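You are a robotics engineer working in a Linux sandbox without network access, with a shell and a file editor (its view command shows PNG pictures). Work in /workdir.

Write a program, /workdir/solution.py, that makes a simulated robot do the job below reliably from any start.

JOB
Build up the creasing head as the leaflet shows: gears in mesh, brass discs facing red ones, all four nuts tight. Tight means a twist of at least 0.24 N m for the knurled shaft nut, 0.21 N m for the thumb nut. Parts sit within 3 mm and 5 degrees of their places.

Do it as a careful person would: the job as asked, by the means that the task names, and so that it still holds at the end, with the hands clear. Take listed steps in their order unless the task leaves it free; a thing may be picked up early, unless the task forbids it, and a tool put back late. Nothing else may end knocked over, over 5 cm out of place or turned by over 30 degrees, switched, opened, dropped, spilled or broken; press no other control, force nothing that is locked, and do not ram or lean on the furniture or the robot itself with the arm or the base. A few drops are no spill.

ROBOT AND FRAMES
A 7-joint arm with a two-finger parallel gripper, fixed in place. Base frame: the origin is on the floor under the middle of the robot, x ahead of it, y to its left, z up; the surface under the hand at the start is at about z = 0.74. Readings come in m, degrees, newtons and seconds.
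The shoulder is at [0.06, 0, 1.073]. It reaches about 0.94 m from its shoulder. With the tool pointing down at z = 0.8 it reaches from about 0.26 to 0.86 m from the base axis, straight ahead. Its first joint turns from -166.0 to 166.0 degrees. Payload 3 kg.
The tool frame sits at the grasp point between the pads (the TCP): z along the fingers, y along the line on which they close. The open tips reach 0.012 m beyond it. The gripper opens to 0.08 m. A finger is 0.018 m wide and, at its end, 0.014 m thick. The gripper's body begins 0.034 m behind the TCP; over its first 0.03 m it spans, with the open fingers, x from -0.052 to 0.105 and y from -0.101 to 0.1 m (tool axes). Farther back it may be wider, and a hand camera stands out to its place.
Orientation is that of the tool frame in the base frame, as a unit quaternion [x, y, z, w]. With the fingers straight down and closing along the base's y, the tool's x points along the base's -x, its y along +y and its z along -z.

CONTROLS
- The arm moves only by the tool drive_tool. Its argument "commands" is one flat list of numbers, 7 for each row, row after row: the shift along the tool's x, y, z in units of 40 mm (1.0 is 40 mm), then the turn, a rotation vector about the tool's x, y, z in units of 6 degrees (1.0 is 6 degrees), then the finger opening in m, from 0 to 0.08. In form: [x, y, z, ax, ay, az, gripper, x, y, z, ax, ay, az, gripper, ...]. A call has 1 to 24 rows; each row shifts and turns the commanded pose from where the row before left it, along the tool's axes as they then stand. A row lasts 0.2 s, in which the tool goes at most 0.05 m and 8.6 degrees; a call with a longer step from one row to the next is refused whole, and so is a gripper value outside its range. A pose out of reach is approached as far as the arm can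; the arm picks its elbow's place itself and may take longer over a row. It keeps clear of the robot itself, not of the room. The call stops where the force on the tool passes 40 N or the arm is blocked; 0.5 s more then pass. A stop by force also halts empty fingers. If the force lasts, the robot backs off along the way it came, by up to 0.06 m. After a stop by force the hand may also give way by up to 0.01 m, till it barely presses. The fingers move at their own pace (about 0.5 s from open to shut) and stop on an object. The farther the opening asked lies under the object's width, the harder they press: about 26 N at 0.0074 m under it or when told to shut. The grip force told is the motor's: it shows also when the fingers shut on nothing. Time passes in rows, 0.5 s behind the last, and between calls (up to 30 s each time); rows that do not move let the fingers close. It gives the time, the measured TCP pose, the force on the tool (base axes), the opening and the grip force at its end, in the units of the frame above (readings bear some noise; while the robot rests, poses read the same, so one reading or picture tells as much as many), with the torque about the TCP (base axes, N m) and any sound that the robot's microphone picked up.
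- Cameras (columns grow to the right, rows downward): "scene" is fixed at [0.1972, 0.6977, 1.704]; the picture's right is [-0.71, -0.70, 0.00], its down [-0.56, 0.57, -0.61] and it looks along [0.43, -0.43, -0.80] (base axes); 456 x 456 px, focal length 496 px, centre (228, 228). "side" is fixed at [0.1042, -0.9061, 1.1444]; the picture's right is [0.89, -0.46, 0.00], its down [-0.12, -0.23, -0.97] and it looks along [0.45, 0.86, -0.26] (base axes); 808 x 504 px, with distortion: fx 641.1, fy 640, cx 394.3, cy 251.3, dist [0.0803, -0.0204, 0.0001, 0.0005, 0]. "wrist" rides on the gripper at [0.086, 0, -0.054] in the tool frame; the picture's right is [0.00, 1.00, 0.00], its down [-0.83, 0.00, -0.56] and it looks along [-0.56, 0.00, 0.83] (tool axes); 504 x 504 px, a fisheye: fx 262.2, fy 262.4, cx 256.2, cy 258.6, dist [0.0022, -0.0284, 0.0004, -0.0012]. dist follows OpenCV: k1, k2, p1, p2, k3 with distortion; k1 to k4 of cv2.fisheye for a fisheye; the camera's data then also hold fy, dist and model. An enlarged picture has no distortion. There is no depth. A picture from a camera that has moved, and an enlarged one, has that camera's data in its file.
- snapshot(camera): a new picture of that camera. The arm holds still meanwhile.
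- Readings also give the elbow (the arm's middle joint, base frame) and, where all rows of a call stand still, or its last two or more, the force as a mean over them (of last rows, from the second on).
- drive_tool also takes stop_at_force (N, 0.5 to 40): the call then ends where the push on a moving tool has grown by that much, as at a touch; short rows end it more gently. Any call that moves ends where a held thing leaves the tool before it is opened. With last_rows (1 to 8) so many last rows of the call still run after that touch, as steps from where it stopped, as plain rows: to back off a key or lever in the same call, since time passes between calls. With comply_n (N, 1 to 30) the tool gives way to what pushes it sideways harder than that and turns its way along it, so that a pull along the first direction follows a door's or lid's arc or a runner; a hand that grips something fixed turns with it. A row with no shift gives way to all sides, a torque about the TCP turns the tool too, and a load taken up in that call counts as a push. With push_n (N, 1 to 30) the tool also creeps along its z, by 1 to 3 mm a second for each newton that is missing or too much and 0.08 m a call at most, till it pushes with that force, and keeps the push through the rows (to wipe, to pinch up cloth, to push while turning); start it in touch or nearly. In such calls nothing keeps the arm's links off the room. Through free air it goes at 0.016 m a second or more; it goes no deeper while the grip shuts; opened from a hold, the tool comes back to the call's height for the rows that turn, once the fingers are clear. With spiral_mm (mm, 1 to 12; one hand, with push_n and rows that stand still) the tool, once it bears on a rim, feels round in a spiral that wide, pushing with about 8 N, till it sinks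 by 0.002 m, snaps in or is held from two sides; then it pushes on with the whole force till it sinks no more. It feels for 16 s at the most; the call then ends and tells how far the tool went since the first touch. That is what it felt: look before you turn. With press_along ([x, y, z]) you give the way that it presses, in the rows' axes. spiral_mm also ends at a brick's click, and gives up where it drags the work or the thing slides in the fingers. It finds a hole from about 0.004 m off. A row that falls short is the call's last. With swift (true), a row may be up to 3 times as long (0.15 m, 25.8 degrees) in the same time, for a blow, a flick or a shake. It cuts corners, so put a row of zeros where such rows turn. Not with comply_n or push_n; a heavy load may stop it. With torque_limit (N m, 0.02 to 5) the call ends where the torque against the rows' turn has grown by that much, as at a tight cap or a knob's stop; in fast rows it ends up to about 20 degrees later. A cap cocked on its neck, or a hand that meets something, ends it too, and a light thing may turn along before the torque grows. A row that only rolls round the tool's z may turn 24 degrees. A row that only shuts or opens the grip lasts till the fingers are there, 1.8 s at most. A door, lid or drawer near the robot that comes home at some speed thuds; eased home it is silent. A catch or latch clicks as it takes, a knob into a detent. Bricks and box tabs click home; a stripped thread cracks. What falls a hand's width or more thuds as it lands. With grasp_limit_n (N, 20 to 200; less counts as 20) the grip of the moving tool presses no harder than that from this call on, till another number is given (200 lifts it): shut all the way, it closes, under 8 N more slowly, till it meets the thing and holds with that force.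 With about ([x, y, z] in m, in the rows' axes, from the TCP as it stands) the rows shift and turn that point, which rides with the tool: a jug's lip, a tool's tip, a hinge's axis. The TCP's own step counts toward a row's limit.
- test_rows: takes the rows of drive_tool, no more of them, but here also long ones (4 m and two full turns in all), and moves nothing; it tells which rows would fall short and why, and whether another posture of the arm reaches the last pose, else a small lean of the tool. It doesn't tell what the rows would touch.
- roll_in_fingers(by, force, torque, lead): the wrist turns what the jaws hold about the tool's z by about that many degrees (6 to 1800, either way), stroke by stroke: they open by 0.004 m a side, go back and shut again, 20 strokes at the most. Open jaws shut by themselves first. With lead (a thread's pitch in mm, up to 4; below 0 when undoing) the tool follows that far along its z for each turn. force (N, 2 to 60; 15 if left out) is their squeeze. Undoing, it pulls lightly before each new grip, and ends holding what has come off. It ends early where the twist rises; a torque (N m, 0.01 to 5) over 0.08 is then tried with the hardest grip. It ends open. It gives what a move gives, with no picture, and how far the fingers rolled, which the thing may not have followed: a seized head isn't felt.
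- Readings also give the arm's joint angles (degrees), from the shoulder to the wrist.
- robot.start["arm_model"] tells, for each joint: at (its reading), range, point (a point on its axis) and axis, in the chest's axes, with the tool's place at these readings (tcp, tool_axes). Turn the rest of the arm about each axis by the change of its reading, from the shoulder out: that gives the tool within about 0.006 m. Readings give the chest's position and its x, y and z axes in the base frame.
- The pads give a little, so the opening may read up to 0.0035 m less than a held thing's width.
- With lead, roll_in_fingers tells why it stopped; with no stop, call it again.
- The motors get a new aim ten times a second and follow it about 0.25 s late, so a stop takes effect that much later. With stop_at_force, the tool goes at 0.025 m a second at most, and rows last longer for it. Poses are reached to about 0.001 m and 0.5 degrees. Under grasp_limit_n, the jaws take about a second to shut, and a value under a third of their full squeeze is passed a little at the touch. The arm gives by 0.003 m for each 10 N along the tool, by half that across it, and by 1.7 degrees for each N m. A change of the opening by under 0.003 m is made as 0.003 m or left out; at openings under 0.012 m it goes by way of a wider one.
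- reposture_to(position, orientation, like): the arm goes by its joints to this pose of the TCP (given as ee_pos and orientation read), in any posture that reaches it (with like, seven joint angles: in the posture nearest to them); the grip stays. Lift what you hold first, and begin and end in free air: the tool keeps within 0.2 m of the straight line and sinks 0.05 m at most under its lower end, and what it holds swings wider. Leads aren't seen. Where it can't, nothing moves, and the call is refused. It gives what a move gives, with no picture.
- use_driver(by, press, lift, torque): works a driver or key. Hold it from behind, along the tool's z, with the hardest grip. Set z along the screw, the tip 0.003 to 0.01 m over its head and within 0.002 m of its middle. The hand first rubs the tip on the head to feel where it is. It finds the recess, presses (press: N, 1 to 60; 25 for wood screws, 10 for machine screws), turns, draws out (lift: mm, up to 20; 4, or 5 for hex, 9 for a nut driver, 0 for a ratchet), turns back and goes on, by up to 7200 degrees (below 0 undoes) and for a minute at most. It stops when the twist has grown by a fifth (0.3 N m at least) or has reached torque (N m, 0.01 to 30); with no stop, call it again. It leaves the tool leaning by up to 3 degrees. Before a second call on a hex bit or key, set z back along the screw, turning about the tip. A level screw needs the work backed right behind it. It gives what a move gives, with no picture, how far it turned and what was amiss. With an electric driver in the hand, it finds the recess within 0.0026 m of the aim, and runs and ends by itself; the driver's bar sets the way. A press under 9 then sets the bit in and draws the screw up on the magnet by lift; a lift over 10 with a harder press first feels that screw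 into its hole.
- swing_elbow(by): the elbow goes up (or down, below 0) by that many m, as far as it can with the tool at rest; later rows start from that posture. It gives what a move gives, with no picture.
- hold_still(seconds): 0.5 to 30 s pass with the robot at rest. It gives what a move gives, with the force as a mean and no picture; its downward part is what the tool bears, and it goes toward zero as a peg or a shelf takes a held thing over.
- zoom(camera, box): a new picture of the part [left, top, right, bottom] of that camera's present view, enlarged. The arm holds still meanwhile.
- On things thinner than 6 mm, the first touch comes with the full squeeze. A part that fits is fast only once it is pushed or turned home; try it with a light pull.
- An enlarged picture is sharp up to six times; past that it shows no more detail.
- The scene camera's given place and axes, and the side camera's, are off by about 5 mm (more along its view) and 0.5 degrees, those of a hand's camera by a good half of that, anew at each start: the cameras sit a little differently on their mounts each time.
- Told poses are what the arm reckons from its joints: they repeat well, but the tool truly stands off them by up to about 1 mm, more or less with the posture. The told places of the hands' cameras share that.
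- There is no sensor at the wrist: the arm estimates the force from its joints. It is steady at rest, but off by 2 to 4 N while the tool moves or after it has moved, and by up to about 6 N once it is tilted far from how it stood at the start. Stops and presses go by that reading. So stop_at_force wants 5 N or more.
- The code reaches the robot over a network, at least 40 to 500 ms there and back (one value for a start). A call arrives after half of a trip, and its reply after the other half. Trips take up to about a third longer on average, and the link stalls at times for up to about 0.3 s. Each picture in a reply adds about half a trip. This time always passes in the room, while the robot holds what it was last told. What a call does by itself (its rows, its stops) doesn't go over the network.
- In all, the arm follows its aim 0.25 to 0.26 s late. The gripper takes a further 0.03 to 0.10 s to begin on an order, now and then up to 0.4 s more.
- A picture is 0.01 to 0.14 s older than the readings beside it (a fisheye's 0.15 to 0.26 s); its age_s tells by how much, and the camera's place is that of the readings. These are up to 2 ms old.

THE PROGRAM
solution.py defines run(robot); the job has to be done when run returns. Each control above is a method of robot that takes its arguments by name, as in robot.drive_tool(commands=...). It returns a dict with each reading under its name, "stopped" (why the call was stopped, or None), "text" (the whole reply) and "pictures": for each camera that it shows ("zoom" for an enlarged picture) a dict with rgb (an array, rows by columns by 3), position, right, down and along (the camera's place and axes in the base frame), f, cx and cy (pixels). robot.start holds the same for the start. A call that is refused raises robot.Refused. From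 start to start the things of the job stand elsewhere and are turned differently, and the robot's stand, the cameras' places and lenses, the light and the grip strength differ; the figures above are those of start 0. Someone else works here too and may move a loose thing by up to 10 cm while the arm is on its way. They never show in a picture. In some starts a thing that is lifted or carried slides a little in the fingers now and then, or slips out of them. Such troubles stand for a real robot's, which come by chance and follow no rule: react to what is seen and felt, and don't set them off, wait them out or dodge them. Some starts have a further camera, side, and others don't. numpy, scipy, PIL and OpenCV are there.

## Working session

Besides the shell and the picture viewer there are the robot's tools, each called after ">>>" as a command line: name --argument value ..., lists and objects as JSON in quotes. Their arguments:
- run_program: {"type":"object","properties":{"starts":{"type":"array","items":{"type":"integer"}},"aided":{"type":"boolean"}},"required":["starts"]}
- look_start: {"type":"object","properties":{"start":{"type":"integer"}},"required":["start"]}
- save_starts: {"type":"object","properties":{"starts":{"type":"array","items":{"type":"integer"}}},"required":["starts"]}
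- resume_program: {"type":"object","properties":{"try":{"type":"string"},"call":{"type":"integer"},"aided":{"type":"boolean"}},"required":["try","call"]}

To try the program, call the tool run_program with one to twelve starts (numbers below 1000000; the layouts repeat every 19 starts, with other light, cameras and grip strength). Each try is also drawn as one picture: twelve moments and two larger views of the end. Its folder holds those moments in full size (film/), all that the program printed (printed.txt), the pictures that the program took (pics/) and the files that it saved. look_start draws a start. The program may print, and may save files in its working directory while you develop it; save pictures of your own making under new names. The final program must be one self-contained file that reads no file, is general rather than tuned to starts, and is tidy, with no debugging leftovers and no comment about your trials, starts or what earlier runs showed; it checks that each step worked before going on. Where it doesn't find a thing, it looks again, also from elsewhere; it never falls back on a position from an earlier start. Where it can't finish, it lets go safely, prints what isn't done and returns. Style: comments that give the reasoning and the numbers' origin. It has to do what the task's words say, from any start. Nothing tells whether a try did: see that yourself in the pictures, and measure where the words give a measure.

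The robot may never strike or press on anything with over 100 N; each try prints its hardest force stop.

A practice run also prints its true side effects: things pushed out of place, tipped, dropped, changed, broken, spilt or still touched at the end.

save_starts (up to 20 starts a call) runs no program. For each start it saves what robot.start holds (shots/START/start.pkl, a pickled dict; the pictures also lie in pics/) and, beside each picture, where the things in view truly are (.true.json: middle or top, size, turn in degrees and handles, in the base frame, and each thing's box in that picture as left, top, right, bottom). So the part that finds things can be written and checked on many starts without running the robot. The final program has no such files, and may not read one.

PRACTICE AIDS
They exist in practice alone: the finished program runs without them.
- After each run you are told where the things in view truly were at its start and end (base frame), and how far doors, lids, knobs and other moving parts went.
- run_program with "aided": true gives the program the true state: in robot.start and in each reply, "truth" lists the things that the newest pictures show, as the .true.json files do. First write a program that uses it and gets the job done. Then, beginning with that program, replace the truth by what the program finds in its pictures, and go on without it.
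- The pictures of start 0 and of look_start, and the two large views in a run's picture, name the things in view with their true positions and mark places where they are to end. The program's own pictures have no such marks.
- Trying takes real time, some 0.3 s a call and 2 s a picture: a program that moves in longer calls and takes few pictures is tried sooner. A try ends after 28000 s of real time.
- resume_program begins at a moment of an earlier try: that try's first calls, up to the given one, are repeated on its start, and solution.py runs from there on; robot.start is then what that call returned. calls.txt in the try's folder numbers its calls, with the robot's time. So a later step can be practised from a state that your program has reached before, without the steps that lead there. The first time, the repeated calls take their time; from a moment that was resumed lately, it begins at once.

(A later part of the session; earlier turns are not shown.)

```bash
cd /workdir; cat src/c_body.py src/d_things.py
```

```text
# ---------------------------------------------------------------- the robot's body
def facing(yaw, tilt=0.0):
    """Tool axes with the fingers down. At yaw 0 the hand's camera is on the robot's side; the
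    tilt turns about the closing line, so the pads stay upright, and lifts the camera."""
    return turn("z", yaw) @ np.diag([-1.0, 1.0, -1.0]) @ turn("y", tilt)


# Boxes (x from, x to, y from, y to, z from, z to, radius of the edges along z) in mm, measured
# in pictures of the arm. HAND is in the tool's axes. WRIST and FOREARM have their origin where
# joints 5 and 6 cross, z along joint 6, and x towards the tool's axis or along the forearm.
HAND = MM * np.array([
    (-21, 21, -101, 101, -55, -34, 0), (-27, 27, -102, 102, -80, -55, 0),
    (-32, 32, -103, 103, -106, -80, 0), (-52, -25, -16, 16, -82, -38, 0),
    (72, 107, -14, 14, -83, -46, 0), (20, 90, -5, 5, -98, -64, 0),
    (-44, 44, -44, 44, -290, -105, 44), (-34, 34, -88, 0, -148, -105, 12),
    (-14, 14, 0, 104, -127, -100, 0)])
WRIST = MM * np.array([(-50, 100, -50, 50, -45, 45, 50), (10, 60, 0, 57, -44, 44, 0)])
FOREARM = MM * np.array([(-50, 50, -50, 50, 40, 90, 50), (-47, 47, -47, 47, 90, 131, 47),
                         (-230, 0, -40, 40, 45, 128, 0), (-400, -150, -56, 56, -56, 90, 0)])
FINGER = MM * np.array([(-9, 9, 0, 14, -6, 12, 0), (-10, 10, 0, 20, -16, -6, 0),
                        (-11, 11, 4, 27, -34, -16, 0)])
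OPEN = 0.08
TIP_LENGTH = 13.3 * MM     # shut fingers touch the table with the TCP this far above it
TIP_GAP = 0.4 * MM
# The links' lengths in robot.start["arm_model"].
UPPER_ARM, LOWER_ARM, ELBOW_OFFSET, WRIST_OFFSET, TOOL_LENGTH = 0.316, 0.384, 0.0825, 0.088, 0.207
LONGEST_REACH = 0.714      # shoulder to wrist; at 0.719 the arm is straight and loses its elbow


def posture(shoulder, place, axes, swivel):
    """The frames of wrist and forearm, or None if out of reach. The swivel is how many degrees
    the elbow stands off its highest place, round the line from shoulder to wrist."""
    upper, lower = np.hypot(UPPER_ARM, ELBOW_OFFSET), np.hypot(LOWER_ARM, ELBOW_OFFSET)
    z = axes[:, 2]
    hub = place - TOOL_LENGTH * z
    forearm = unit(hub - shoulder)
    ahead = unit(forearm * [1, 1, 0])
    for _ in range(6):
        # Joint 7 stands on the far side of the wrist, also where the forearm hangs straight down.
        out = forearm - (forearm @ z) * z
        out = unit(np.sign(out @ ahead) * out + 0.02 * (ahead - (ahead @ z) * z))
        wrist = hub - WRIST_OFFSET * out
        reach = np.linalg.norm(wrist - shoulder)
        line = (wrist - shoulder) / reach
        dip = np.arccos(min((lower ** 2 + reach ** 2 - upper ** 2) / (2 * lower * reach), 1.0))
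        dip += np.arctan2(ELBOW_OFFSET, LOWER_ARM)
        up = unit(UP - line[2] * line)
        elbow = np.cos(np.radians(swivel)) * up + np.sin(np.radians(swivel)) * cross(line, up)
        forearm = np.cos(dip) * line - np.sin(dip) * elbow
    # Joint 7 cannot stand between 119 and 151 degrees; 8 more are kept free on each side.
    roll = np.degrees(np.arctan2(out @ axes[:, 1], -out @ axes[:, 0]))
    if not 0.22 < reach < LONGEST_REACH or out @ ahead < 0.5 or 111 < roll < 159:
        return None
    pin = cross(out, z)
    return [(wrist, np.stack([x, cross(pin, x), pin], 1)) for x in (out, forearm)]


def fingers(opening):
    boxes = FINGER + np.array([0, 0, 1, 1, 0, 0, 0]) * opening / 2
    mirrored = boxes.copy()
    mirrored[:, 2:4] = -boxes[:, 3:1:-1]
    return np.concatenate([boxes, mirrored])


def gap(boxes, origin, axes, points):
    """The least distance from the boxes to the points; below 0 if one is inside."""
    low, high, radius, far = boxes[:, :6:2], boxes[:, 1:6:2], boxes[:, 6], 0.03
    points = (points - origin) @ axes
    points = points[np.all((points > low.min(0) - far) & (points < high.max(0) + far), 1)]
    if not len(points):
        return far
    over = np.abs(points[:, None] - (high + low) / 2) - (high - low) / 2
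    x, y = over[..., 0] + radius, over[..., 1] + radius
    flat = np.hypot(np.maximum(x, 0), np.maximum(y, 0)) + np.minimum(np.maximum(x, y), 0) - radius
    z = over[..., 2]
    return np.min(np.hypot(np.maximum(flat, 0), np.maximum(z, 0)) + np.minimum(np.maximum(flat, z), 0))


def lowest(boxes, origin, axes):
    """The height of the boxes' lowest corner."""
    ends = boxes[:, :6].reshape(-1, 3, 2) * axes[2][:, None]
    return origin[2] + ends.min(2).sum(1).min()


# ---------------------------------------------------------------- the things of the job
class Kind:
    """A kind of part. `colour` bounds its tint, less the table's: from, to for each channel.
    `wall` is its outside from the underside up, as (radius, height) in mm."""

    def __init__(self, name, colour, wall, bore, chamfer):
        self.name, self.colour, self.bore = name, colour, bore * MM
        self.radius, self.height = np.max(wall, 0) * MM
        self.profile = wall + [(bore + chamfer, wall[-1][1]), (bore, wall[-1][1] - chamfer)]


def drum(radius, height, chamfer):
    return [(radius - chamfer, 0), (radius, chamfer), (radius, height - chamfer), (radius - chamfer, height)]


# Sizes and tints as measured in the hand camera's pictures. Shadows change the first two
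# channels by under 0.05, so they pass for none of these.
GEAR = Kind("drive gear", (-0.25, 0.03, 0.11, 0.42, -1.5, 0.9), [(27.5, 0), (27.5, 12)], 8.5, 1)
BLUE = Kind("short blue spacer", (-2, -0.15, 0.38, 2, -3, 2), drum(14, 12, 0.8), 8.5, 1)
YELLOW = Kind("long yellow spacer", (-0.05, 0.4, -3, -0.55, -3, 2), drum(14, 28, 0.8), 8.5, 1)
GREEN = Kind("medium green spacer", (-2, -0.3, -2, -0.12, -3, 2), drum(14, 20, 0.8), 8.5, 1)
BRASS = Kind("brass disc", (-0.03, 0.4, -1.1, -0.22, -3, 2), [(21, 0), (22, 1), (22, 5), (24.5, 7), (22, 9), (22, 13), (21, 14)], 8.5, 1)
RED = Kind("red disc", (0.45, 3, -0.3, 0.5, -3, 2), drum(24.5, 14, 0.8), 8.5, 1)
SHAFT_NUT = Kind("shaft nut", (-0.2, 0.03, 0.05, 0.4, -1.0, 1.0), drum(16.8, 14, 1), 6.2, 1)
THUMB_NUT = Kind("thumb nut", (-0.3, 0.08, 0.07, 0.5, -4, -0.45), drum(13.5, 14, 1), 4.2, 1)
BAR = Kind("bridge bar", (-0.7, -0.2, -0.1, 0.25, -3, 2), [(15, 0), (15, 12)], 5, 1)
TOOTH, TOOTH_FLANK, GEAR_GROOVE = 18.0, MM * np.array([(22.3, 2.1), (27.5, 0.65)]), 19.5 * MM
BAR_HOLES = MM * np.array([(-92, 6), (-25, 6), (25, 6), (92, 6)])
RINGS = (GEAR, BLUE, YELLOW, GREEN, BRASS, RED, SHAFT_NUT, THUMB_NUT)
BAR_HALF = 110 * MM
PAPER, LEAFLET_HALF, LEAFLET_HEIGHT, LEAFLET_LEAN = (-0.12, 0.06, 0.06, 0.3, -0.05, 1.0), 0.215, 0.31, np.radians(30)

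# The base, in its own frame: y along the row of uprights towards the yellow label, x away
# from the labels, z up from the table.
PLATE_HALF, PLATE_TOP = np.array([50 * MM, 115 * MM]), 15.5 * MM
TAB_HALF, TAB_TOP = np.array([11 * MM, 138 * MM]), 8 * MM
SHAFT_Y, SHAFT_RADIUS, WASHER_TOP, SHAFT_TOP = 25 * MM, 8 * MM, 19.5 * MM, 174 * MM
POST_Y, POST_RADIUS, POST_TOP, STUD_RADIUS, STUD_TOP = 92 * MM, 9 * MM, 159 * MM, 4 * MM, 186 * MM


@dataclass(eq=False)
class Part:
    """A part on the table: the middle of its underside, and for the bar its direction.
    `doubt` is how far off the place may be."""
    kind: Kind
    place: np.ndarray
    doubt: float
    yaw: float = 0.0


class Frame:
    """A place on the table and a direction."""

    def __init__(self, origin, yaw):
        self.origin, self.yaw, self.axes = np.array(origin, float), yaw, turn("z", yaw)

    def at(self, x, y, z):
        return self.origin + np.stack(np.broadcast_arrays(x, y, z), -1) @ self.axes.T

    def local(self, points):
        return (points - self.origin) @ self.axes


class Base(Frame):
    def hides(self, eye, points, stack_top):
        """Which points lie on the base or behind it, as seen from `eye`."""
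        eye, points = self.local(eye), self.local(points)
        rays = points - eye
        hidden = np.zeros(points.shape[:-1], bool)
        for z in (0.0, PLATE_TOP):
            foot = np.abs(eye + rays * ((z - eye[2]) / rays[..., 2:]))[..., :2] - 2 * MM
            hidden |= np.all(foot < PLATE_HALF, -1) | np.all(foot < TAB_HALF, -1)
        columns = [(POST_Y, POST_RADIUS + 1 * MM, STUD_TOP), (SHAFT_Y, SHAFT_RADIUS, SHAFT_TOP),
                   (SHAFT_Y, RED.radius + 1 * MM, stack_top)]
        flat = rays[..., :2]
        for y, radius, top in columns:
            for side in (-1, 1):
                offset = np.array([0, side * y]) - eye[:2]
                share = flat @ offset / np.maximum(np.sum(flat ** 2, -1), 1e-9)
                share = np.clip(share, (top - eye[2]) / rays[..., 2], 1)
                hidden |= np.linalg.norm(flat * share[..., None] - offset, axis=-1) < radius + 2 * MM
        return hidden


def floor_grid(x, y, z):
    gx, gy = np.meshgrid(x, y, indexing="ij")
    return np.stack([gx, gy, np.full_like(gx, z)], -1)


def hand_hides(eye, points, place, axes, opening):
    """Which points the palm or a finger covers in the hand camera's picture."""
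    eye, rays = (eye - place) @ axes, (points - eye) @ axes
    back = np.maximum(-rays[..., 0], 1e-6)
    hidden = eye[2] + rays[..., 2] * (eye[0] - 23 * MM) / back < -30 * MM
    for x in np.linspace(-12, 12, 5) * MM:
        y, z = (eye[k] + rays[..., k] * (eye[0] - x) / back for k in (1, 2))
        outside = np.abs(y) - opening / 2
        hidden |= (z < 14 * MM) & (outside > -5 * MM) & (outside < np.clip(24 * MM - z, 17 * MM, 31 * MM))
    return hidden


def likeness(colour, tints):
    """0 to 1: how well the tints lie within the colour's bounds, with soft borders."""
    low, high = np.array(colour[::2], np.float32), np.array(colour[1::2], np.float32)
    inside = np.minimum(tints - low, high - tints) / np.float32([0.06, 0.06, 0.3])
    return np.clip(inside.min(-1) + 0.5, 0, 1)


def annulus(inner, outer, step):
    reach = np.arange(-np.ceil(outer / step), np.ceil(outer / step) + 1) * step
    radius = np.hypot(*np.meshgrid(reach, reach))
    return np.clip(np.minimum(radius - inner, outer - radius) / step + 0.5, 0, 1)


class Plan:
    """A picture redrawn as seen from straight above, in tints less the table's own."""
    STEP = 2 * MM
    LEVEL = 7 * MM      # half the height of most parts: there they show in place from any side

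    def __init__(self, view, middle, half, hides):
        self.view = view
        span = np.arange(-half, half, self.STEP)
        self.grid = floor_grid(middle[0] + span, middle[1] + span, middle[2] + self.LEVEL)
        rgb, seen = view.colours(self.grid)
        rays = unit(self.grid - view.eye)
        self.seen = seen & (rays @ view.axes[2] > 0.56) & (rays[..., 2] < -0.36) & ~hides(self.grid)
        self.tints = cv2.GaussianBlur(tint(rgb), (0, 0), 0.6)
        # The table fills most of the picture below the hand; its light varies from place to place.
        steep = self.seen & (rays[..., 2] < -0.7)
        self.usual = usual = np.median(self.tints[steep if steep.any() else self.seen], 0)
        table = np.float32(self.seen & self.like_table(self.tints - usual, 0.07))
        share = cv2.blur(table, (61, 61))[..., None]
        self.tints -= (cv2.blur(self.tints * table[..., None], (61, 61)) + 0.01 * usual) / (share + 0.01)
        self.table = self.seen & self.like_table(self.tints, 0.06)

    @staticmethod
    def like_table(tints, slack):
        return np.all(np.abs(tints[..., :2]) < slack, -1) & (np.abs(tints[..., 2]) < 0.7)

    def at(self, points):
        """Which of the points are in view, and which of them are bare table."""
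        cells = np.rint((points - self.grid[0, 0])[..., :2] / self.STEP).astype(int)
        inside = np.all((cells >= 0) & (cells < len(self.grid)), -1)
        cells = tuple(np.moveaxis(cells * inside[..., None], -1, 0))
        return self.seen[cells] & inside, self.table[cells] & inside

    def mean(self, values, kernel, window=np.s_[:, :]):
        """The mean over the kernel's seen cells, and their share."""
        seen, kernel = np.float32(self.seen[window]), np.float32(kernel / kernel.sum())
        share = cv2.filter2D(seen, -1, kernel, borderType=cv2.BORDER_CONSTANT)
        total = cv2.filter2D(values[window] * seen, -1, kernel, borderType=cv2.BORDER_CONSTANT)
        return total / np.maximum(share, 0.05), share

    def match(self, kind, like, cell):
        """Slides the ring's outline, drawn out as its height shows from here, round a cell.
        Gives the best score and the ring's place."""
        slant = (self.grid[cell] - self.view.eye)[:2] / (self.view.eye[2] - self.grid[cell][2])
        foot, top = -self.LEVEL * slant, (kind.height - self.LEVEL) * slant
        size = int((kind.radius + np.linalg.norm(top)) / self.STEP) + 6
        offsets = floor_grid(*[np.arange(-size, size + 1) * self.STEP] * 2, 0.0)[..., :2]
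        share = np.clip((offsets - foot) @ (top - foot) / max(np.sum((top - foot) ** 2), 1e-9), 0, 1)
        out = np.linalg.norm(offsets - foot - share[..., None] * (top - foot), axis=-1) - kind.radius
        body = (out < -2 * MM) & (np.linalg.norm(offsets - top, axis=-1) > kind.bore + 1 * MM)
        rim = (out > 2 * MM) & (out < 7 * MM)
        window = tuple(slice(max(c - size - 10, 0), c + size + 11) for c in cell)
        inner, seen = self.mean(like, body, window)
        outer, seen_rim = self.mean(self.table, rim, window)
        score = inner * outer * np.clip(seen / 0.8, 0, 1) * np.clip(seen_rim / 0.6, 0, 1)
        score = cv2.GaussianBlur(score, (0, 0), 0.8)
        score *= np.linalg.norm(self.grid[window] - self.grid[cell], axis=-1) < 20 * MM
        best = np.unravel_index(np.argmax(score), score.shape)
        return score[best], self.grid[window][best] - self.LEVEL * UP

    def doubt(self, place, score):
        """About how far off a place found in this picture is: a pixel's span, more if it fits badly."""
        ray = place - self.view.eye
        return (ray @ ray / -ray[2] / self.view.focal[0] + 0.5 * MM) / score ** 2

    def rings(self):
        """The rings in view: patches of a kind's colour and size, with bare table round them."""
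        found = []
        for kind in RINGS:
            like = likeness(kind.colour, self.tints)
            inner, share = self.mean(like, annulus(kind.bore, 0.9 * kind.radius, self.STEP))
            outer, _ = self.mean(like, annulus(kind.radius + 2 * MM, kind.radius + 8 * MM, self.STEP))
            rough = cv2.GaussianBlur((inner - outer) * np.clip(share / 0.7, 0, 1), (0, 0), 0.8)
            for cell in np.argwhere((rough == cv2.dilate(rough, np.ones((15, 15)))) & (rough > 0.35)):
                score, place = self.match(kind, like, tuple(cell))
                if score > 0.6:
                    found.append(Part(kind, place, self.doubt(place, score)))
        return distinct(found)

    def bars(self):
        """The bar, if all of it is in view."""
        like = np.uint8((likeness(BAR.colour, self.tints) > 0.5) & self.seen)
        count, labels, stats, _ = cv2.connectedComponentsWithStats(like)
        found = []
        for label in np.flatnonzero(stats[1:count, 4] * self.STEP ** 2 > 0.8 * BAR_HALF * 2 * BAR.radius) + 1:
            points = self.grid[labels == label]
            middle = points.mean(0)
            along, across = np.linalg.svd(points - middle, full_matrices=False)[2][:2]
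            ends, sides = (np.percentile((points - middle) @ way, [0.3, 99.7]) for way in (along, across))
            if abs(np.ptp(ends) - 2 * BAR_HALF - 5 * MM) < 15 * MM and np.ptp(sides) < 55 * MM:
                place = middle + ends.mean() * along - self.LEVEL * UP
                found.append(Part(BAR, place, self.doubt(place, 0.8), np.degrees(np.arctan2(along[1], along[0]))))
        return found


def distinct(parts):
    """Of parts found at one place, the surest."""
    kept = []
    for part in sorted(parts, key=lambda part: part.doubt):
        if all(np.linalg.norm(part.place - other.place) > 0.7 * (part.kind.radius + other.kind.radius)
               for other in kept):
            kept.append(part)
    return kept


def on_leaflet(along, up):
    """Points on the leaflet's face, in its own frame: an A3 sheet that leans back by 30 degrees."""
    along, up = np.broadcast_arrays(along, up)
    return np.stack([up * np.sin(LEAFLET_LEAN), along, up * np.cos(LEAFLET_LEAN)], -1).reshape(-1, 3)


def find_leaflet(plans, base):
    """The leaflet's frame, or None: where white paper lies just inside its edges and not outside."""
    def border(inset):
        half, low = LEAFLET_HALF - inset, np.linspace(0.02, 0.18, 7)
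        return np.concatenate([on_leaflet(np.linspace(-half, half, 14), inset),
                               on_leaflet(-half, low), on_leaflet(half, low)])

    strips = np.concatenate([border(inset * MM) for inset in (4, 12, -4, -12)])
    best, score = np.array([0.2, 0.0, 0.0]), 0.0
    for span, step in (((0.12, 0.51, 24), (0.012, 0.015, 4)), ((0.012, 0.021, 4), (0.003, 0.003, 1))):
        tries = np.stack(np.meshgrid(*[np.arange(-s, s + d / 2, d) for s, d in zip(span, step)]), -1)
        tries = tries.reshape(-1, 3) + best
        points = base.at(*tries.T[:2], 0)[:, None] + strips @ turn("z", base.yaw + tries[:, 2:]).swapaxes(1, 2)
        white, count = np.zeros(points.shape[:2]), np.zeros(points.shape[:2])
        for plan in plans:
            rgb, seen = plan.view.colours(points)
            white += seen * likeness(PAPER, tint(rgb) - plan.usual)
            count += seen
        inside, outside = np.split(white / np.maximum(count, 1), 2, 1)
        scores = inside.mean(1) - outside.mean(1)
        best, score = tries[np.argmax(scores)], scores.max()
    return Frame(base.at(*best[:2], 0), base.yaw + best[2]) if score > 0.3 else None
```

```bash
cd /workdir; cat src/e_bench.py src/f_arm.py src/g_shapes.py
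```

```text
# ---------------------------------------------------------------- room for the hand
def column(foot, radius, low, high):
    """Points on an upright cylinder, under 6 mm apart round it and 12 mm apart along it."""
    angles = np.linspace(0, 2 * np.pi, int(radius / MM) + 4, endpoint=False)
    rim = foot + radius * np.stack([np.cos(angles), np.sin(angles), 0 * angles], 1)
    return (rim + np.arange(high, low, -12 * MM)[:, None, None] * UP).reshape(-1, 3)


def slab(frame, half, top):
    """Points on the upper edges of a block."""
    x, y = (np.linspace(-h, h, int(h / (3 * MM)) + 2) for h in half)
    return np.concatenate([frame.at(x, side * half[1], top) for side in (-1, 1)]
                          + [frame.at(side * half[0], y, top) for side in (-1, 1)])


@dataclass(frozen=True)
class Grasp:
    """How the hand stands at a part. In tight spots it may stay higher by `lift`, or stand
    off along the closing line by `aside`, so that one finger draws the part in."""
    yaw: float
    tilt: float = 0.0
    opening: float = OPEN
    lift: float = 0.0
    aside: float = 0.0

    @property
    def axes(self):
        return facing(self.yaw, self.tilt)

    @property
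    def plain(self):
        return not (self.tilt or self.lift or self.aside)

    def place(self, spot):
        """The TCP with the pads' ends round `spot` and their lowest corner just off the table."""
        _, y, z = self.axes.T
        height = -z[2] * TIP_LENGTH + np.hypot(*z[:2]) * 9 * MM + TIP_GAP + self.lift
        return spot - 6 * MM * z * [1, 1, 0] + self.aside * y + height * UP


class Bench:
    """What is known of the table: the base, how far it is built up, the leaflet, the parts."""

    def __init__(self, base, shoulder):
        self.base, self.shoulder, self.swivel = base, shoulder, 0.0
        self.leaflet = None
        self.parts = []
        self.stack = {-1: WASHER_TOP, 1: WASHER_TOP}
        self.bridged = False
        # The table in front of the base, and where it was last seen bare.
        self.front = base.at(*np.meshgrid(np.arange(-0.4, -0.08, 0.005), np.arange(-0.4, 0.4, 0.005)), 0)
        self.bare = np.zeros(self.front.shape[:2], bool)

    def take_in(self, plan):
        """Brings the list of parts up to date with a new picture."""
        found = [part for part in plan.rings() + plan.bars() if not self.under_leaflet(part.place)]

        def outdated(old):
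            for new in found:
                apart = np.linalg.norm(new.place - old.place)
                if old.kind is new.kind is BAR or apart < old.kind.radius + new.kind.radius - 8 * MM:
                    return apart > 1.5 * new.doubt or new.doubt < 1.3 * old.doubt
            seen, bare = plan.at(column(old.place, 0.75 * old.kind.radius, 0, 1 * MM))
            return bare.sum() > 0.6 * len(seen)

        self.parts = distinct([part for part in self.parts if not outdated(part)] + found)
        seen, bare = plan.at(self.front)
        self.bare[seen] = bare[seen]

    def under_leaflet(self, place):
        """The parts that are printed on the leaflet show there."""
        if not self.leaflet:
            return False
        x, y, _ = self.leaflet.local(place)
        return x > -12 * MM and abs(y) < LEAFLET_HALF + 10 * MM

    def free_spots(self, radius, near):
        """Places in front of the base with bare table all round, within easy reach."""
        free = cv2.distanceTransform(np.pad(np.uint8(self.bare), 1), cv2.DIST_L2, 5)[1:-1, 1:-1] * 0.005
        spots, free = self.front[::3, ::3].reshape(-1, 3), free[::3, ::3].ravel()
        for point in self.loose_points()[::3]:
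            free = np.minimum(free, np.linalg.norm((spots - point)[:, :2], axis=1))
        reach = np.linalg.norm((spots - self.shoulder)[:, :2], axis=1)
        cost = np.linalg.norm(spots - near, axis=1) + 20 * np.maximum(radius + 35 * MM - free, 0)
        cost[(free < radius + 10 * MM) | (reach < 0.38) | (reach > 0.7) | (self.base.local(spots)[:, 0] > -0.14)] = 9
        spots[:, 2] = self.base.origin[2]
        return [spots[k] for k in np.argsort(cost)[:200:5] if cost[k] < 9]

    def loose_points(self):
        points = [np.zeros((0, 3))]
        for part in self.parts:
            if part.kind is BAR:
                points.append(slab(Frame(part.place, part.yaw), (BAR_HALF, BAR.radius), BAR.height))
            else:
                points.append(column(part.place, part.kind.radius, 5 * MM, part.kind.height))
        return np.concatenate(points)

    def obstacles(self):
        """Points on all that stands on the table. Each thing is taken as solid from its top
        down, so a pose that is free can also be reached from straight above."""
        base = self.base
        points = [self.loose_points(), slab(base, PLATE_HALF, PLATE_TOP), slab(base, TAB_HALF, TAB_TOP)]
        for side in (-1, 1):
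            shaft, post = base.at(0, side * SHAFT_Y, 0), base.at(0, side * POST_Y, 0)
            points += [column(shaft, SHAFT_RADIUS, PLATE_TOP, SHAFT_TOP),
                       column(shaft, RED.radius, PLATE_TOP, self.stack[side]),
                       column(post, POST_RADIUS, PLATE_TOP, POST_TOP), column(post, STUD_RADIUS, POST_TOP, STUD_TOP)]
            if self.stack[side] > WASHER_TOP:
                points.append(column(shaft, GEAR.radius, WASHER_TOP, WASHER_TOP + GEAR.height))
            if self.bridged:
                points.append(column(post, THUMB_NUT.radius, POST_TOP, STUD_TOP))
        if self.bridged:
            points += [slab(base, (BAR.radius, BAR_HALF), top) for top in np.arange(POST_TOP + BAR.height, 0, -0.02)]
        if self.leaflet:
            face = on_leaflet(np.linspace(-1, 1, 31)[:, None] * LEAFLET_HALF, np.linspace(0, LEAFLET_HEIGHT, 22))
            points.append(self.leaflet.at(*face.T))
        return np.concatenate(points)

    def room(self, place, axes, opening, points, least=-1.0):
        """How much more room than it needs the robot has at a pose; the sum is cut short once
        that is under `least`. Fingers need 3 mm and the hand 5. A touch of the wrist or forearm
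        isn't felt, so they need 5 mm with the elbow 4 degrees to either side as well."""
        room = min(lowest(HAND, place, axes) - self.base.origin[2] - 6 * MM,
                   gap(HAND, place, axes, points) - 5 * MM)
        if room > least:
            room = min(room, gap(fingers(opening), place, axes, points) - 3 * MM)
        for swivel in (self.swivel - 4, self.swivel + 4):
            if room > least:
                links = posture(self.shoulder, place, axes, swivel)
                if links is None:
                    return -1.0
                room = min(room, gap(WRIST, *links[0], points) - 5 * MM, gap(FOREARM, *links[1], points) - 5 * MM)
        return room

    def yaws(self, place, usual, step=7.5):
        """The yaws that the last joint allows there (-209..119 degrees, less a margin), in steps
        from the usual one, the nearest first."""
        bearing = np.degrees(np.arctan2(*(place - self.shoulder)[1::-1]))
        yaws = usual + step * np.arange(-int(360 / step), int(360 / step) + 1)
        return sorted(yaws[(yaws > bearing - 105) & (yaws < bearing + 195)], key=lambda yaw: abs(yaw - usual))

    def roomiest(self, groups, spot):
        """Goes through groups of grasps, the most wanted first, till one has 3 mm of room to
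        spare. A later group has to be clearly better. Gives the grasp, or None, and its room."""
        points = self.obstacles()
        best, most = None, -2.5 * MM
        for group in groups:
            least = most + (1 * MM if best else 0)
            for grasp in group:
                room = self.room(grasp.place(spot), grasp.axes, grasp.opening, points, least)
                if room > least:
                    best, most, least = grasp, room, room + 0.2 * MM
                    if room > 3 * MM:
                        return best, most
            if most > 0.5 * MM and best.plain:
                break
        return best, most

    def grasp(self, part, tried=None):
        """The best way to take a part: upright and deep if that can be done."""
        kind = part.kind
        yaws = self.yaws(part.place, part.yaw, 180) if kind is BAR else self.yaws(part.place, self.base.yaw + 90)
        openings = [min(2 * kind.radius + extra, OPEN) for extra in (16 * MM, 9 * MM)]
        # The pads keep 6.5 mm of a shallow grasp; the brass disc's rib lies 7 mm under its top.
        shallow = kind.height - (9 * MM if kind is BRASS else 6.5 * MM)
        aside = OPEN / 2 - kind.radius - 6.5 * MM

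        def groups():
            if tried:
                yield [tried]
            for lift, asides in ((0, [0]), (shallow, [0]), (shallow, [-aside, aside])):
                for tilt in range(0, 45, 4):
                    yield [Grasp(yaw, sign * tilt, opening, lift, off) for off in asides
                           for opening in ([OPEN] if off else openings)
                           for yaw in yaws for sign in ((1, -1) if tilt else (1,))]

        return self.roomiest(groups(), part.place)


# ---------------------------------------------------------------- moving and looking
class Arm:
    """Drives the tool to poses given as place, yaw and tilt. Rows are relative, so it keeps
    track of the pose, and takes it anew from each picture and after each stop."""

    def __init__(self, robot):
        self.robot, self.reading = robot, robot.start
        self.lens = robot.start["pictures"]["wrist"]
        self.mount = np.zeros(6)
        self.opening = OPEN
        self.shoulder = np.add(robot.start["arm_model"]["point"][1], robot.start["chest position"])
        self.seats = []
        self.take_reading()
        self.take_pose(View(self.lens))

    def take_reading(self):
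        self.place = np.array(self.reading["ee_pos"], float)
        self.axes = Rotation.from_quat(self.reading["orientation"]).as_matrix()

    def take_pose(self, view):
        """The camera's told pose is steadier than the tool's. The mean over all pictures of how
        the two differ is the camera's seat on the hand, and with it one gives the other."""
        self.take_reading()
        self.seats.append(np.vstack([view.told_eye - self.place, view.told_axes]) @ self.axes)
        seat = np.mean(self.seats, 0)
        self.seat = seat[0], Rotation.from_matrix(seat[1:]).as_matrix()
        self.axes = view.told_axes.T @ self.seat[1]
        self.place = view.told_eye - self.axes @ self.seat[0]

    def view_from(self, place, axes):
        """The hand camera as it would stand with the tool at that pose."""
        right, down, along = self.seat[1] @ axes.T
        told = dict(self.lens, position=place + axes @ self.seat[0], right=right, down=down, along=along)
        return View(told, self.mount)

    def bearing(self, place):
        return np.degrees(np.arctan2(*(place - self.shoulder)[1::-1]))

    @property
    def yaw(self):
        """The yaw as the last joint has it: within 180 degrees of its range's middle."""
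        middle = self.bearing(self.place) + 45
        return middle + wrap(np.degrees(np.arctan2(-self.axes[0, 1], self.axes[1, 1])) - middle)

    @property
    def tilt(self):
        return np.degrees(np.arctan2(self.axes[2, 0], -self.axes[2, 2]))

    @property
    def swivel(self):
        """The elbow's swivel, as posture() takes it, from the joint angles."""
        model, turned, shift, pivots = self.robot.start["arm_model"], np.eye(3), np.zeros(3), []
        for at, point, axis, angle in zip(model["at"], model["point"], model["axis"], self.reading["joint angles"]):
            pivots.append(turned @ point + shift)
            step = Rotation.from_rotvec(unit(turned @ axis) * (angle - at), degrees=True).as_matrix()
            turned, shift = step @ turned, step @ (shift - pivots[-1]) + pivots[-1]
        elbow, line = pivots[3] - pivots[1], unit(pivots[4] - pivots[1])
        up = unit(UP - line[2] * line)
        return np.degrees(np.arctan2(elbow @ np.cross(line, up), elbow @ up))

    @property
    def width(self):
        return self.reading["gripper_width"]

    @property
    def force(self):
        return np.array(self.reading["contact_force"], float)

    def follow(self, poses, **options):
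        """Goes through (place, axes, opening), a row each. Tells whether it got to the end."""
        for first in range(0, len(poses), 24):
            rows = []
            for place, axes, self.opening in poses[first:first + 24]:
                spin = Rotation.from_matrix(self.axes.T @ axes).as_rotvec(degrees=True)
                rows += [*(place - self.place) @ self.axes / 0.04, *spin / 6, self.opening]
                self.place, self.axes = np.array(place, float), axes
            self.reading = self.robot.drive_tool(commands=[round(float(v), 6) for v in rows], **options)
            if self.reading["stopped"] or any("out of reach" in key for key in self.reading):
                self.take_reading()
                return False
        return True

    def path(self, place, yaw, tilt, step):
        """Poses on the way, curved round the shoulder so that all of them are within reach."""
        def polar(point):
            return [np.hypot(*(point - self.shoulder)[:2]), self.bearing(point), point[2]]

        start, end = np.array([*polar(self.place), self.yaw, self.tilt]), np.array([*polar(place), yaw, tilt])
        change = end - start
        length = np.linalg.norm([change[0], np.radians(change[1]) * max(start[0], end[0]), change[2]])
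        count = int(max(length / step, np.hypot(*change[3:]) / 8.0)) + 1
        return [(self.shoulder * [1, 1, 0] + turn("z", bearing) @ [radius, 0, z], facing(*angles))
                for radius, bearing, z, *angles in start + change * np.arange(1, count + 1)[:, None] / count]

    def move(self, place, yaw=None, tilt=None, opening=None, step=0.048, **options):
        yaw, tilt = self.yaw if yaw is None else yaw, self.tilt if tilt is None else tilt
        opening = self.opening if opening is None else opening
        return self.follow([(*pose, opening) for pose in self.path(place, yaw, tilt, step)], **options)

    def shift(self, by, step=0.048, **options):
        """A straight move that leaves the tool's axes as they are."""
        count = int(np.linalg.norm(by) / step) + 1
        return self.follow([(self.place + by * (k + 1) / count, self.axes, self.opening) for k in range(count)],
                           **options)

    def grip(self, opening):
        self.follow([(self.place, self.axes, opening)])

    def look(self, points=None):
        """A picture from the hand camera: all of its view, or enlarged round the points."""
        time.sleep(0.3)     # its pictures are up to 0.26 s old
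        if points is None:
            picture = self.robot.snapshot(camera="wrist")["pictures"]["wrist"]
        else:
            pixels = self.view_from(self.place, self.axes).project(np.array(points))
            pixels = np.clip(pixels[pixels[:, 0] > -1e3].reshape(-1, 2), 0, 504)
            middle = (pixels.min(0) + pixels.max(0)) / 2 if len(pixels) else np.full(2, 252.0)
            # Under 84 of the 504 px (six times) nothing is gained.
            half = min(np.abs(pixels - middle).max(initial=39) + 3, 252)
            middle = np.clip(middle, half, 504 - half)
            box = [int(v) for v in (*(middle - half), *(middle + half))]
            picture = self.robot.zoom(camera="wrist", box=box)["pictures"]["zoom"]
        view = View(picture, self.mount)
        self.take_pose(view)
        return view


# ---------------------------------------------------------------- the parts' outlines
# In a part's own frame: z up from the middle of its underside, x along the bar or a gear's tooth.
def turned_outline(profile, eye, count=40):
    """What shows of a turned part. The profile lists (radius, height) from the underside's
    rim round the outside to the bore; an edge shows where a face next to it does."""
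    corners = np.array(profile) * MM
    sides = np.diff(np.vstack([corners[0] * [0, 1], corners, corners[-1] * [1, 0]]), axis=0)
    normals = unit(sides[:, ::-1] * [1, -1])
    angles = (np.arange(count) + 0.5) * 2 * np.pi / count
    radial = np.stack([np.cos(angles), np.sin(angles), 0 * angles], 1)
    outline = []
    for k, (radius, z) in enumerate(corners):
        rays = unit(eye - radius * radial - z * UP)
        shows = (normals[k:k + 2] @ [np.sum(rays * radial, 1), rays[:, 2]]).max(0) > 0.1
        outline.append(arc(z * UP, radius, angles[shows]))
        if k and normals[k, 0] > 0.95 and sides[k, 1] > 3 * MM:
            outline += flanks(np.zeros(3), radius, z - sides[k, 1], z, eye, count=int(sides[k, 1] / (3 * MM)) + 1)
    return outline


def outline_of(kind, eye):
    """A part's edges as seen from `eye`."""
    round_about = np.linspace(0, 2 * np.pi, 20, endpoint=False)
    top = kind.height * UP
    if kind is BAR:
        outline = [arc(top + [x, 0, 0], radius, round_about) for x, radius in BAR_HOLES]
        for side in (-1, 1):
            x, y = np.array([BAR_HALF, 0, 0]), np.array([0, BAR.radius, 0])
            outline += [segment(top + side * y - x, top + side * y + x, side * unit(y), count=30),
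                        segment(top + side * x - y, top + side * x + y, side * unit(x), count=5)]
        return outline
    outline = turned_outline(kind.profile, eye)
    if kind is GEAR:
        outline = outline[-2:] + [arc(top, GEAR_GROOVE, round_about)]
        for tooth in turn("z", np.arange(0, 360, TOOTH)[:, None]):
            for side in (-1, 1):
                root, tip = (tooth @ [radius, side * half, GEAR.height] for radius, half in TOOTH_FLANK)
                outline.append(segment(root, tip, side * tooth[:, 1], count=2))
    return outline


@dataclass
class Sighting:
    """A part's pose as fitted, how far that is off the expected one (x, y, z in m, then the
    tilt and the turn in degrees), and the share of its outline that was found."""
    place: np.ndarray
    axes: np.ndarray
    off: np.ndarray
    share: float


def locate(view, kind, place, axes, ranges, hides=None):
    """Looks for a part near the pose (place, axes). `ranges` gives from, to and step for each
    figure of Sighting.off: all of these poses are tried, then the best is fitted."""
    def poses(off):
        turns = Rotation.from_euler("YZ", off[..., 3:], degrees=True).as_matrix()
        return place + off[..., :3] @ axes.T, axes @ turns

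    def model(off):
        origin, turned = poses(off)
        return [(view, [(origin + points @ turned.T, tangents @ turned.T, outward @ turned.T, None)])]

    def samples(off):
        origin, turned = poses(off)
        outline = outline_of(kind, (view.eye - origin) @ turned)
        local = [np.concatenate([edge[k] for edge in outline]) for k in range(3)]
        world = origin + local[0] @ turned.T
        shown = view.holds(view.project(world), 3)
        if hides:
            shown &= ~hides(world)
        return [values[shown] for values in local]

    ranges = np.array(ranges, float)
    off = np.clip(0, ranges[:, 0], ranges[:, 1])
    points, tangents, outward = samples(off)
    if len(points) < 20:
        return Sighting(place, axes, off, 0.0)
    scale = view.focal[0] * MM / np.linalg.norm(place - view.eye)
    tries = np.stack(np.meshgrid(*[np.arange(low, high + step / 2, step) for low, high, step in ranges]), -1)
    tries = tries.reshape(-1, 5)
    normals = in_picture(view, model(off)[0][1])[1]
    origins, turns = poses(tries)
    off = tries[np.argmax(edge_scores(view, origins[:, None] + points @ turns.swapaxes(1, 2), normals, 0.4 * scale))]
    for reaches in ((1.2, 0.8), (0.6, 0.4, 0.3)):
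        points, tangents, outward = samples(off)
        if len(points) < 20:
            return Sighting(place, axes, off, 0.0)
        off, (hits,) = fit_outlines(model, off, ranges[:, 2], np.maximum(scale * np.array(reaches), 1.5))
    return Sighting(*poses(off), off, hits.mean())
```

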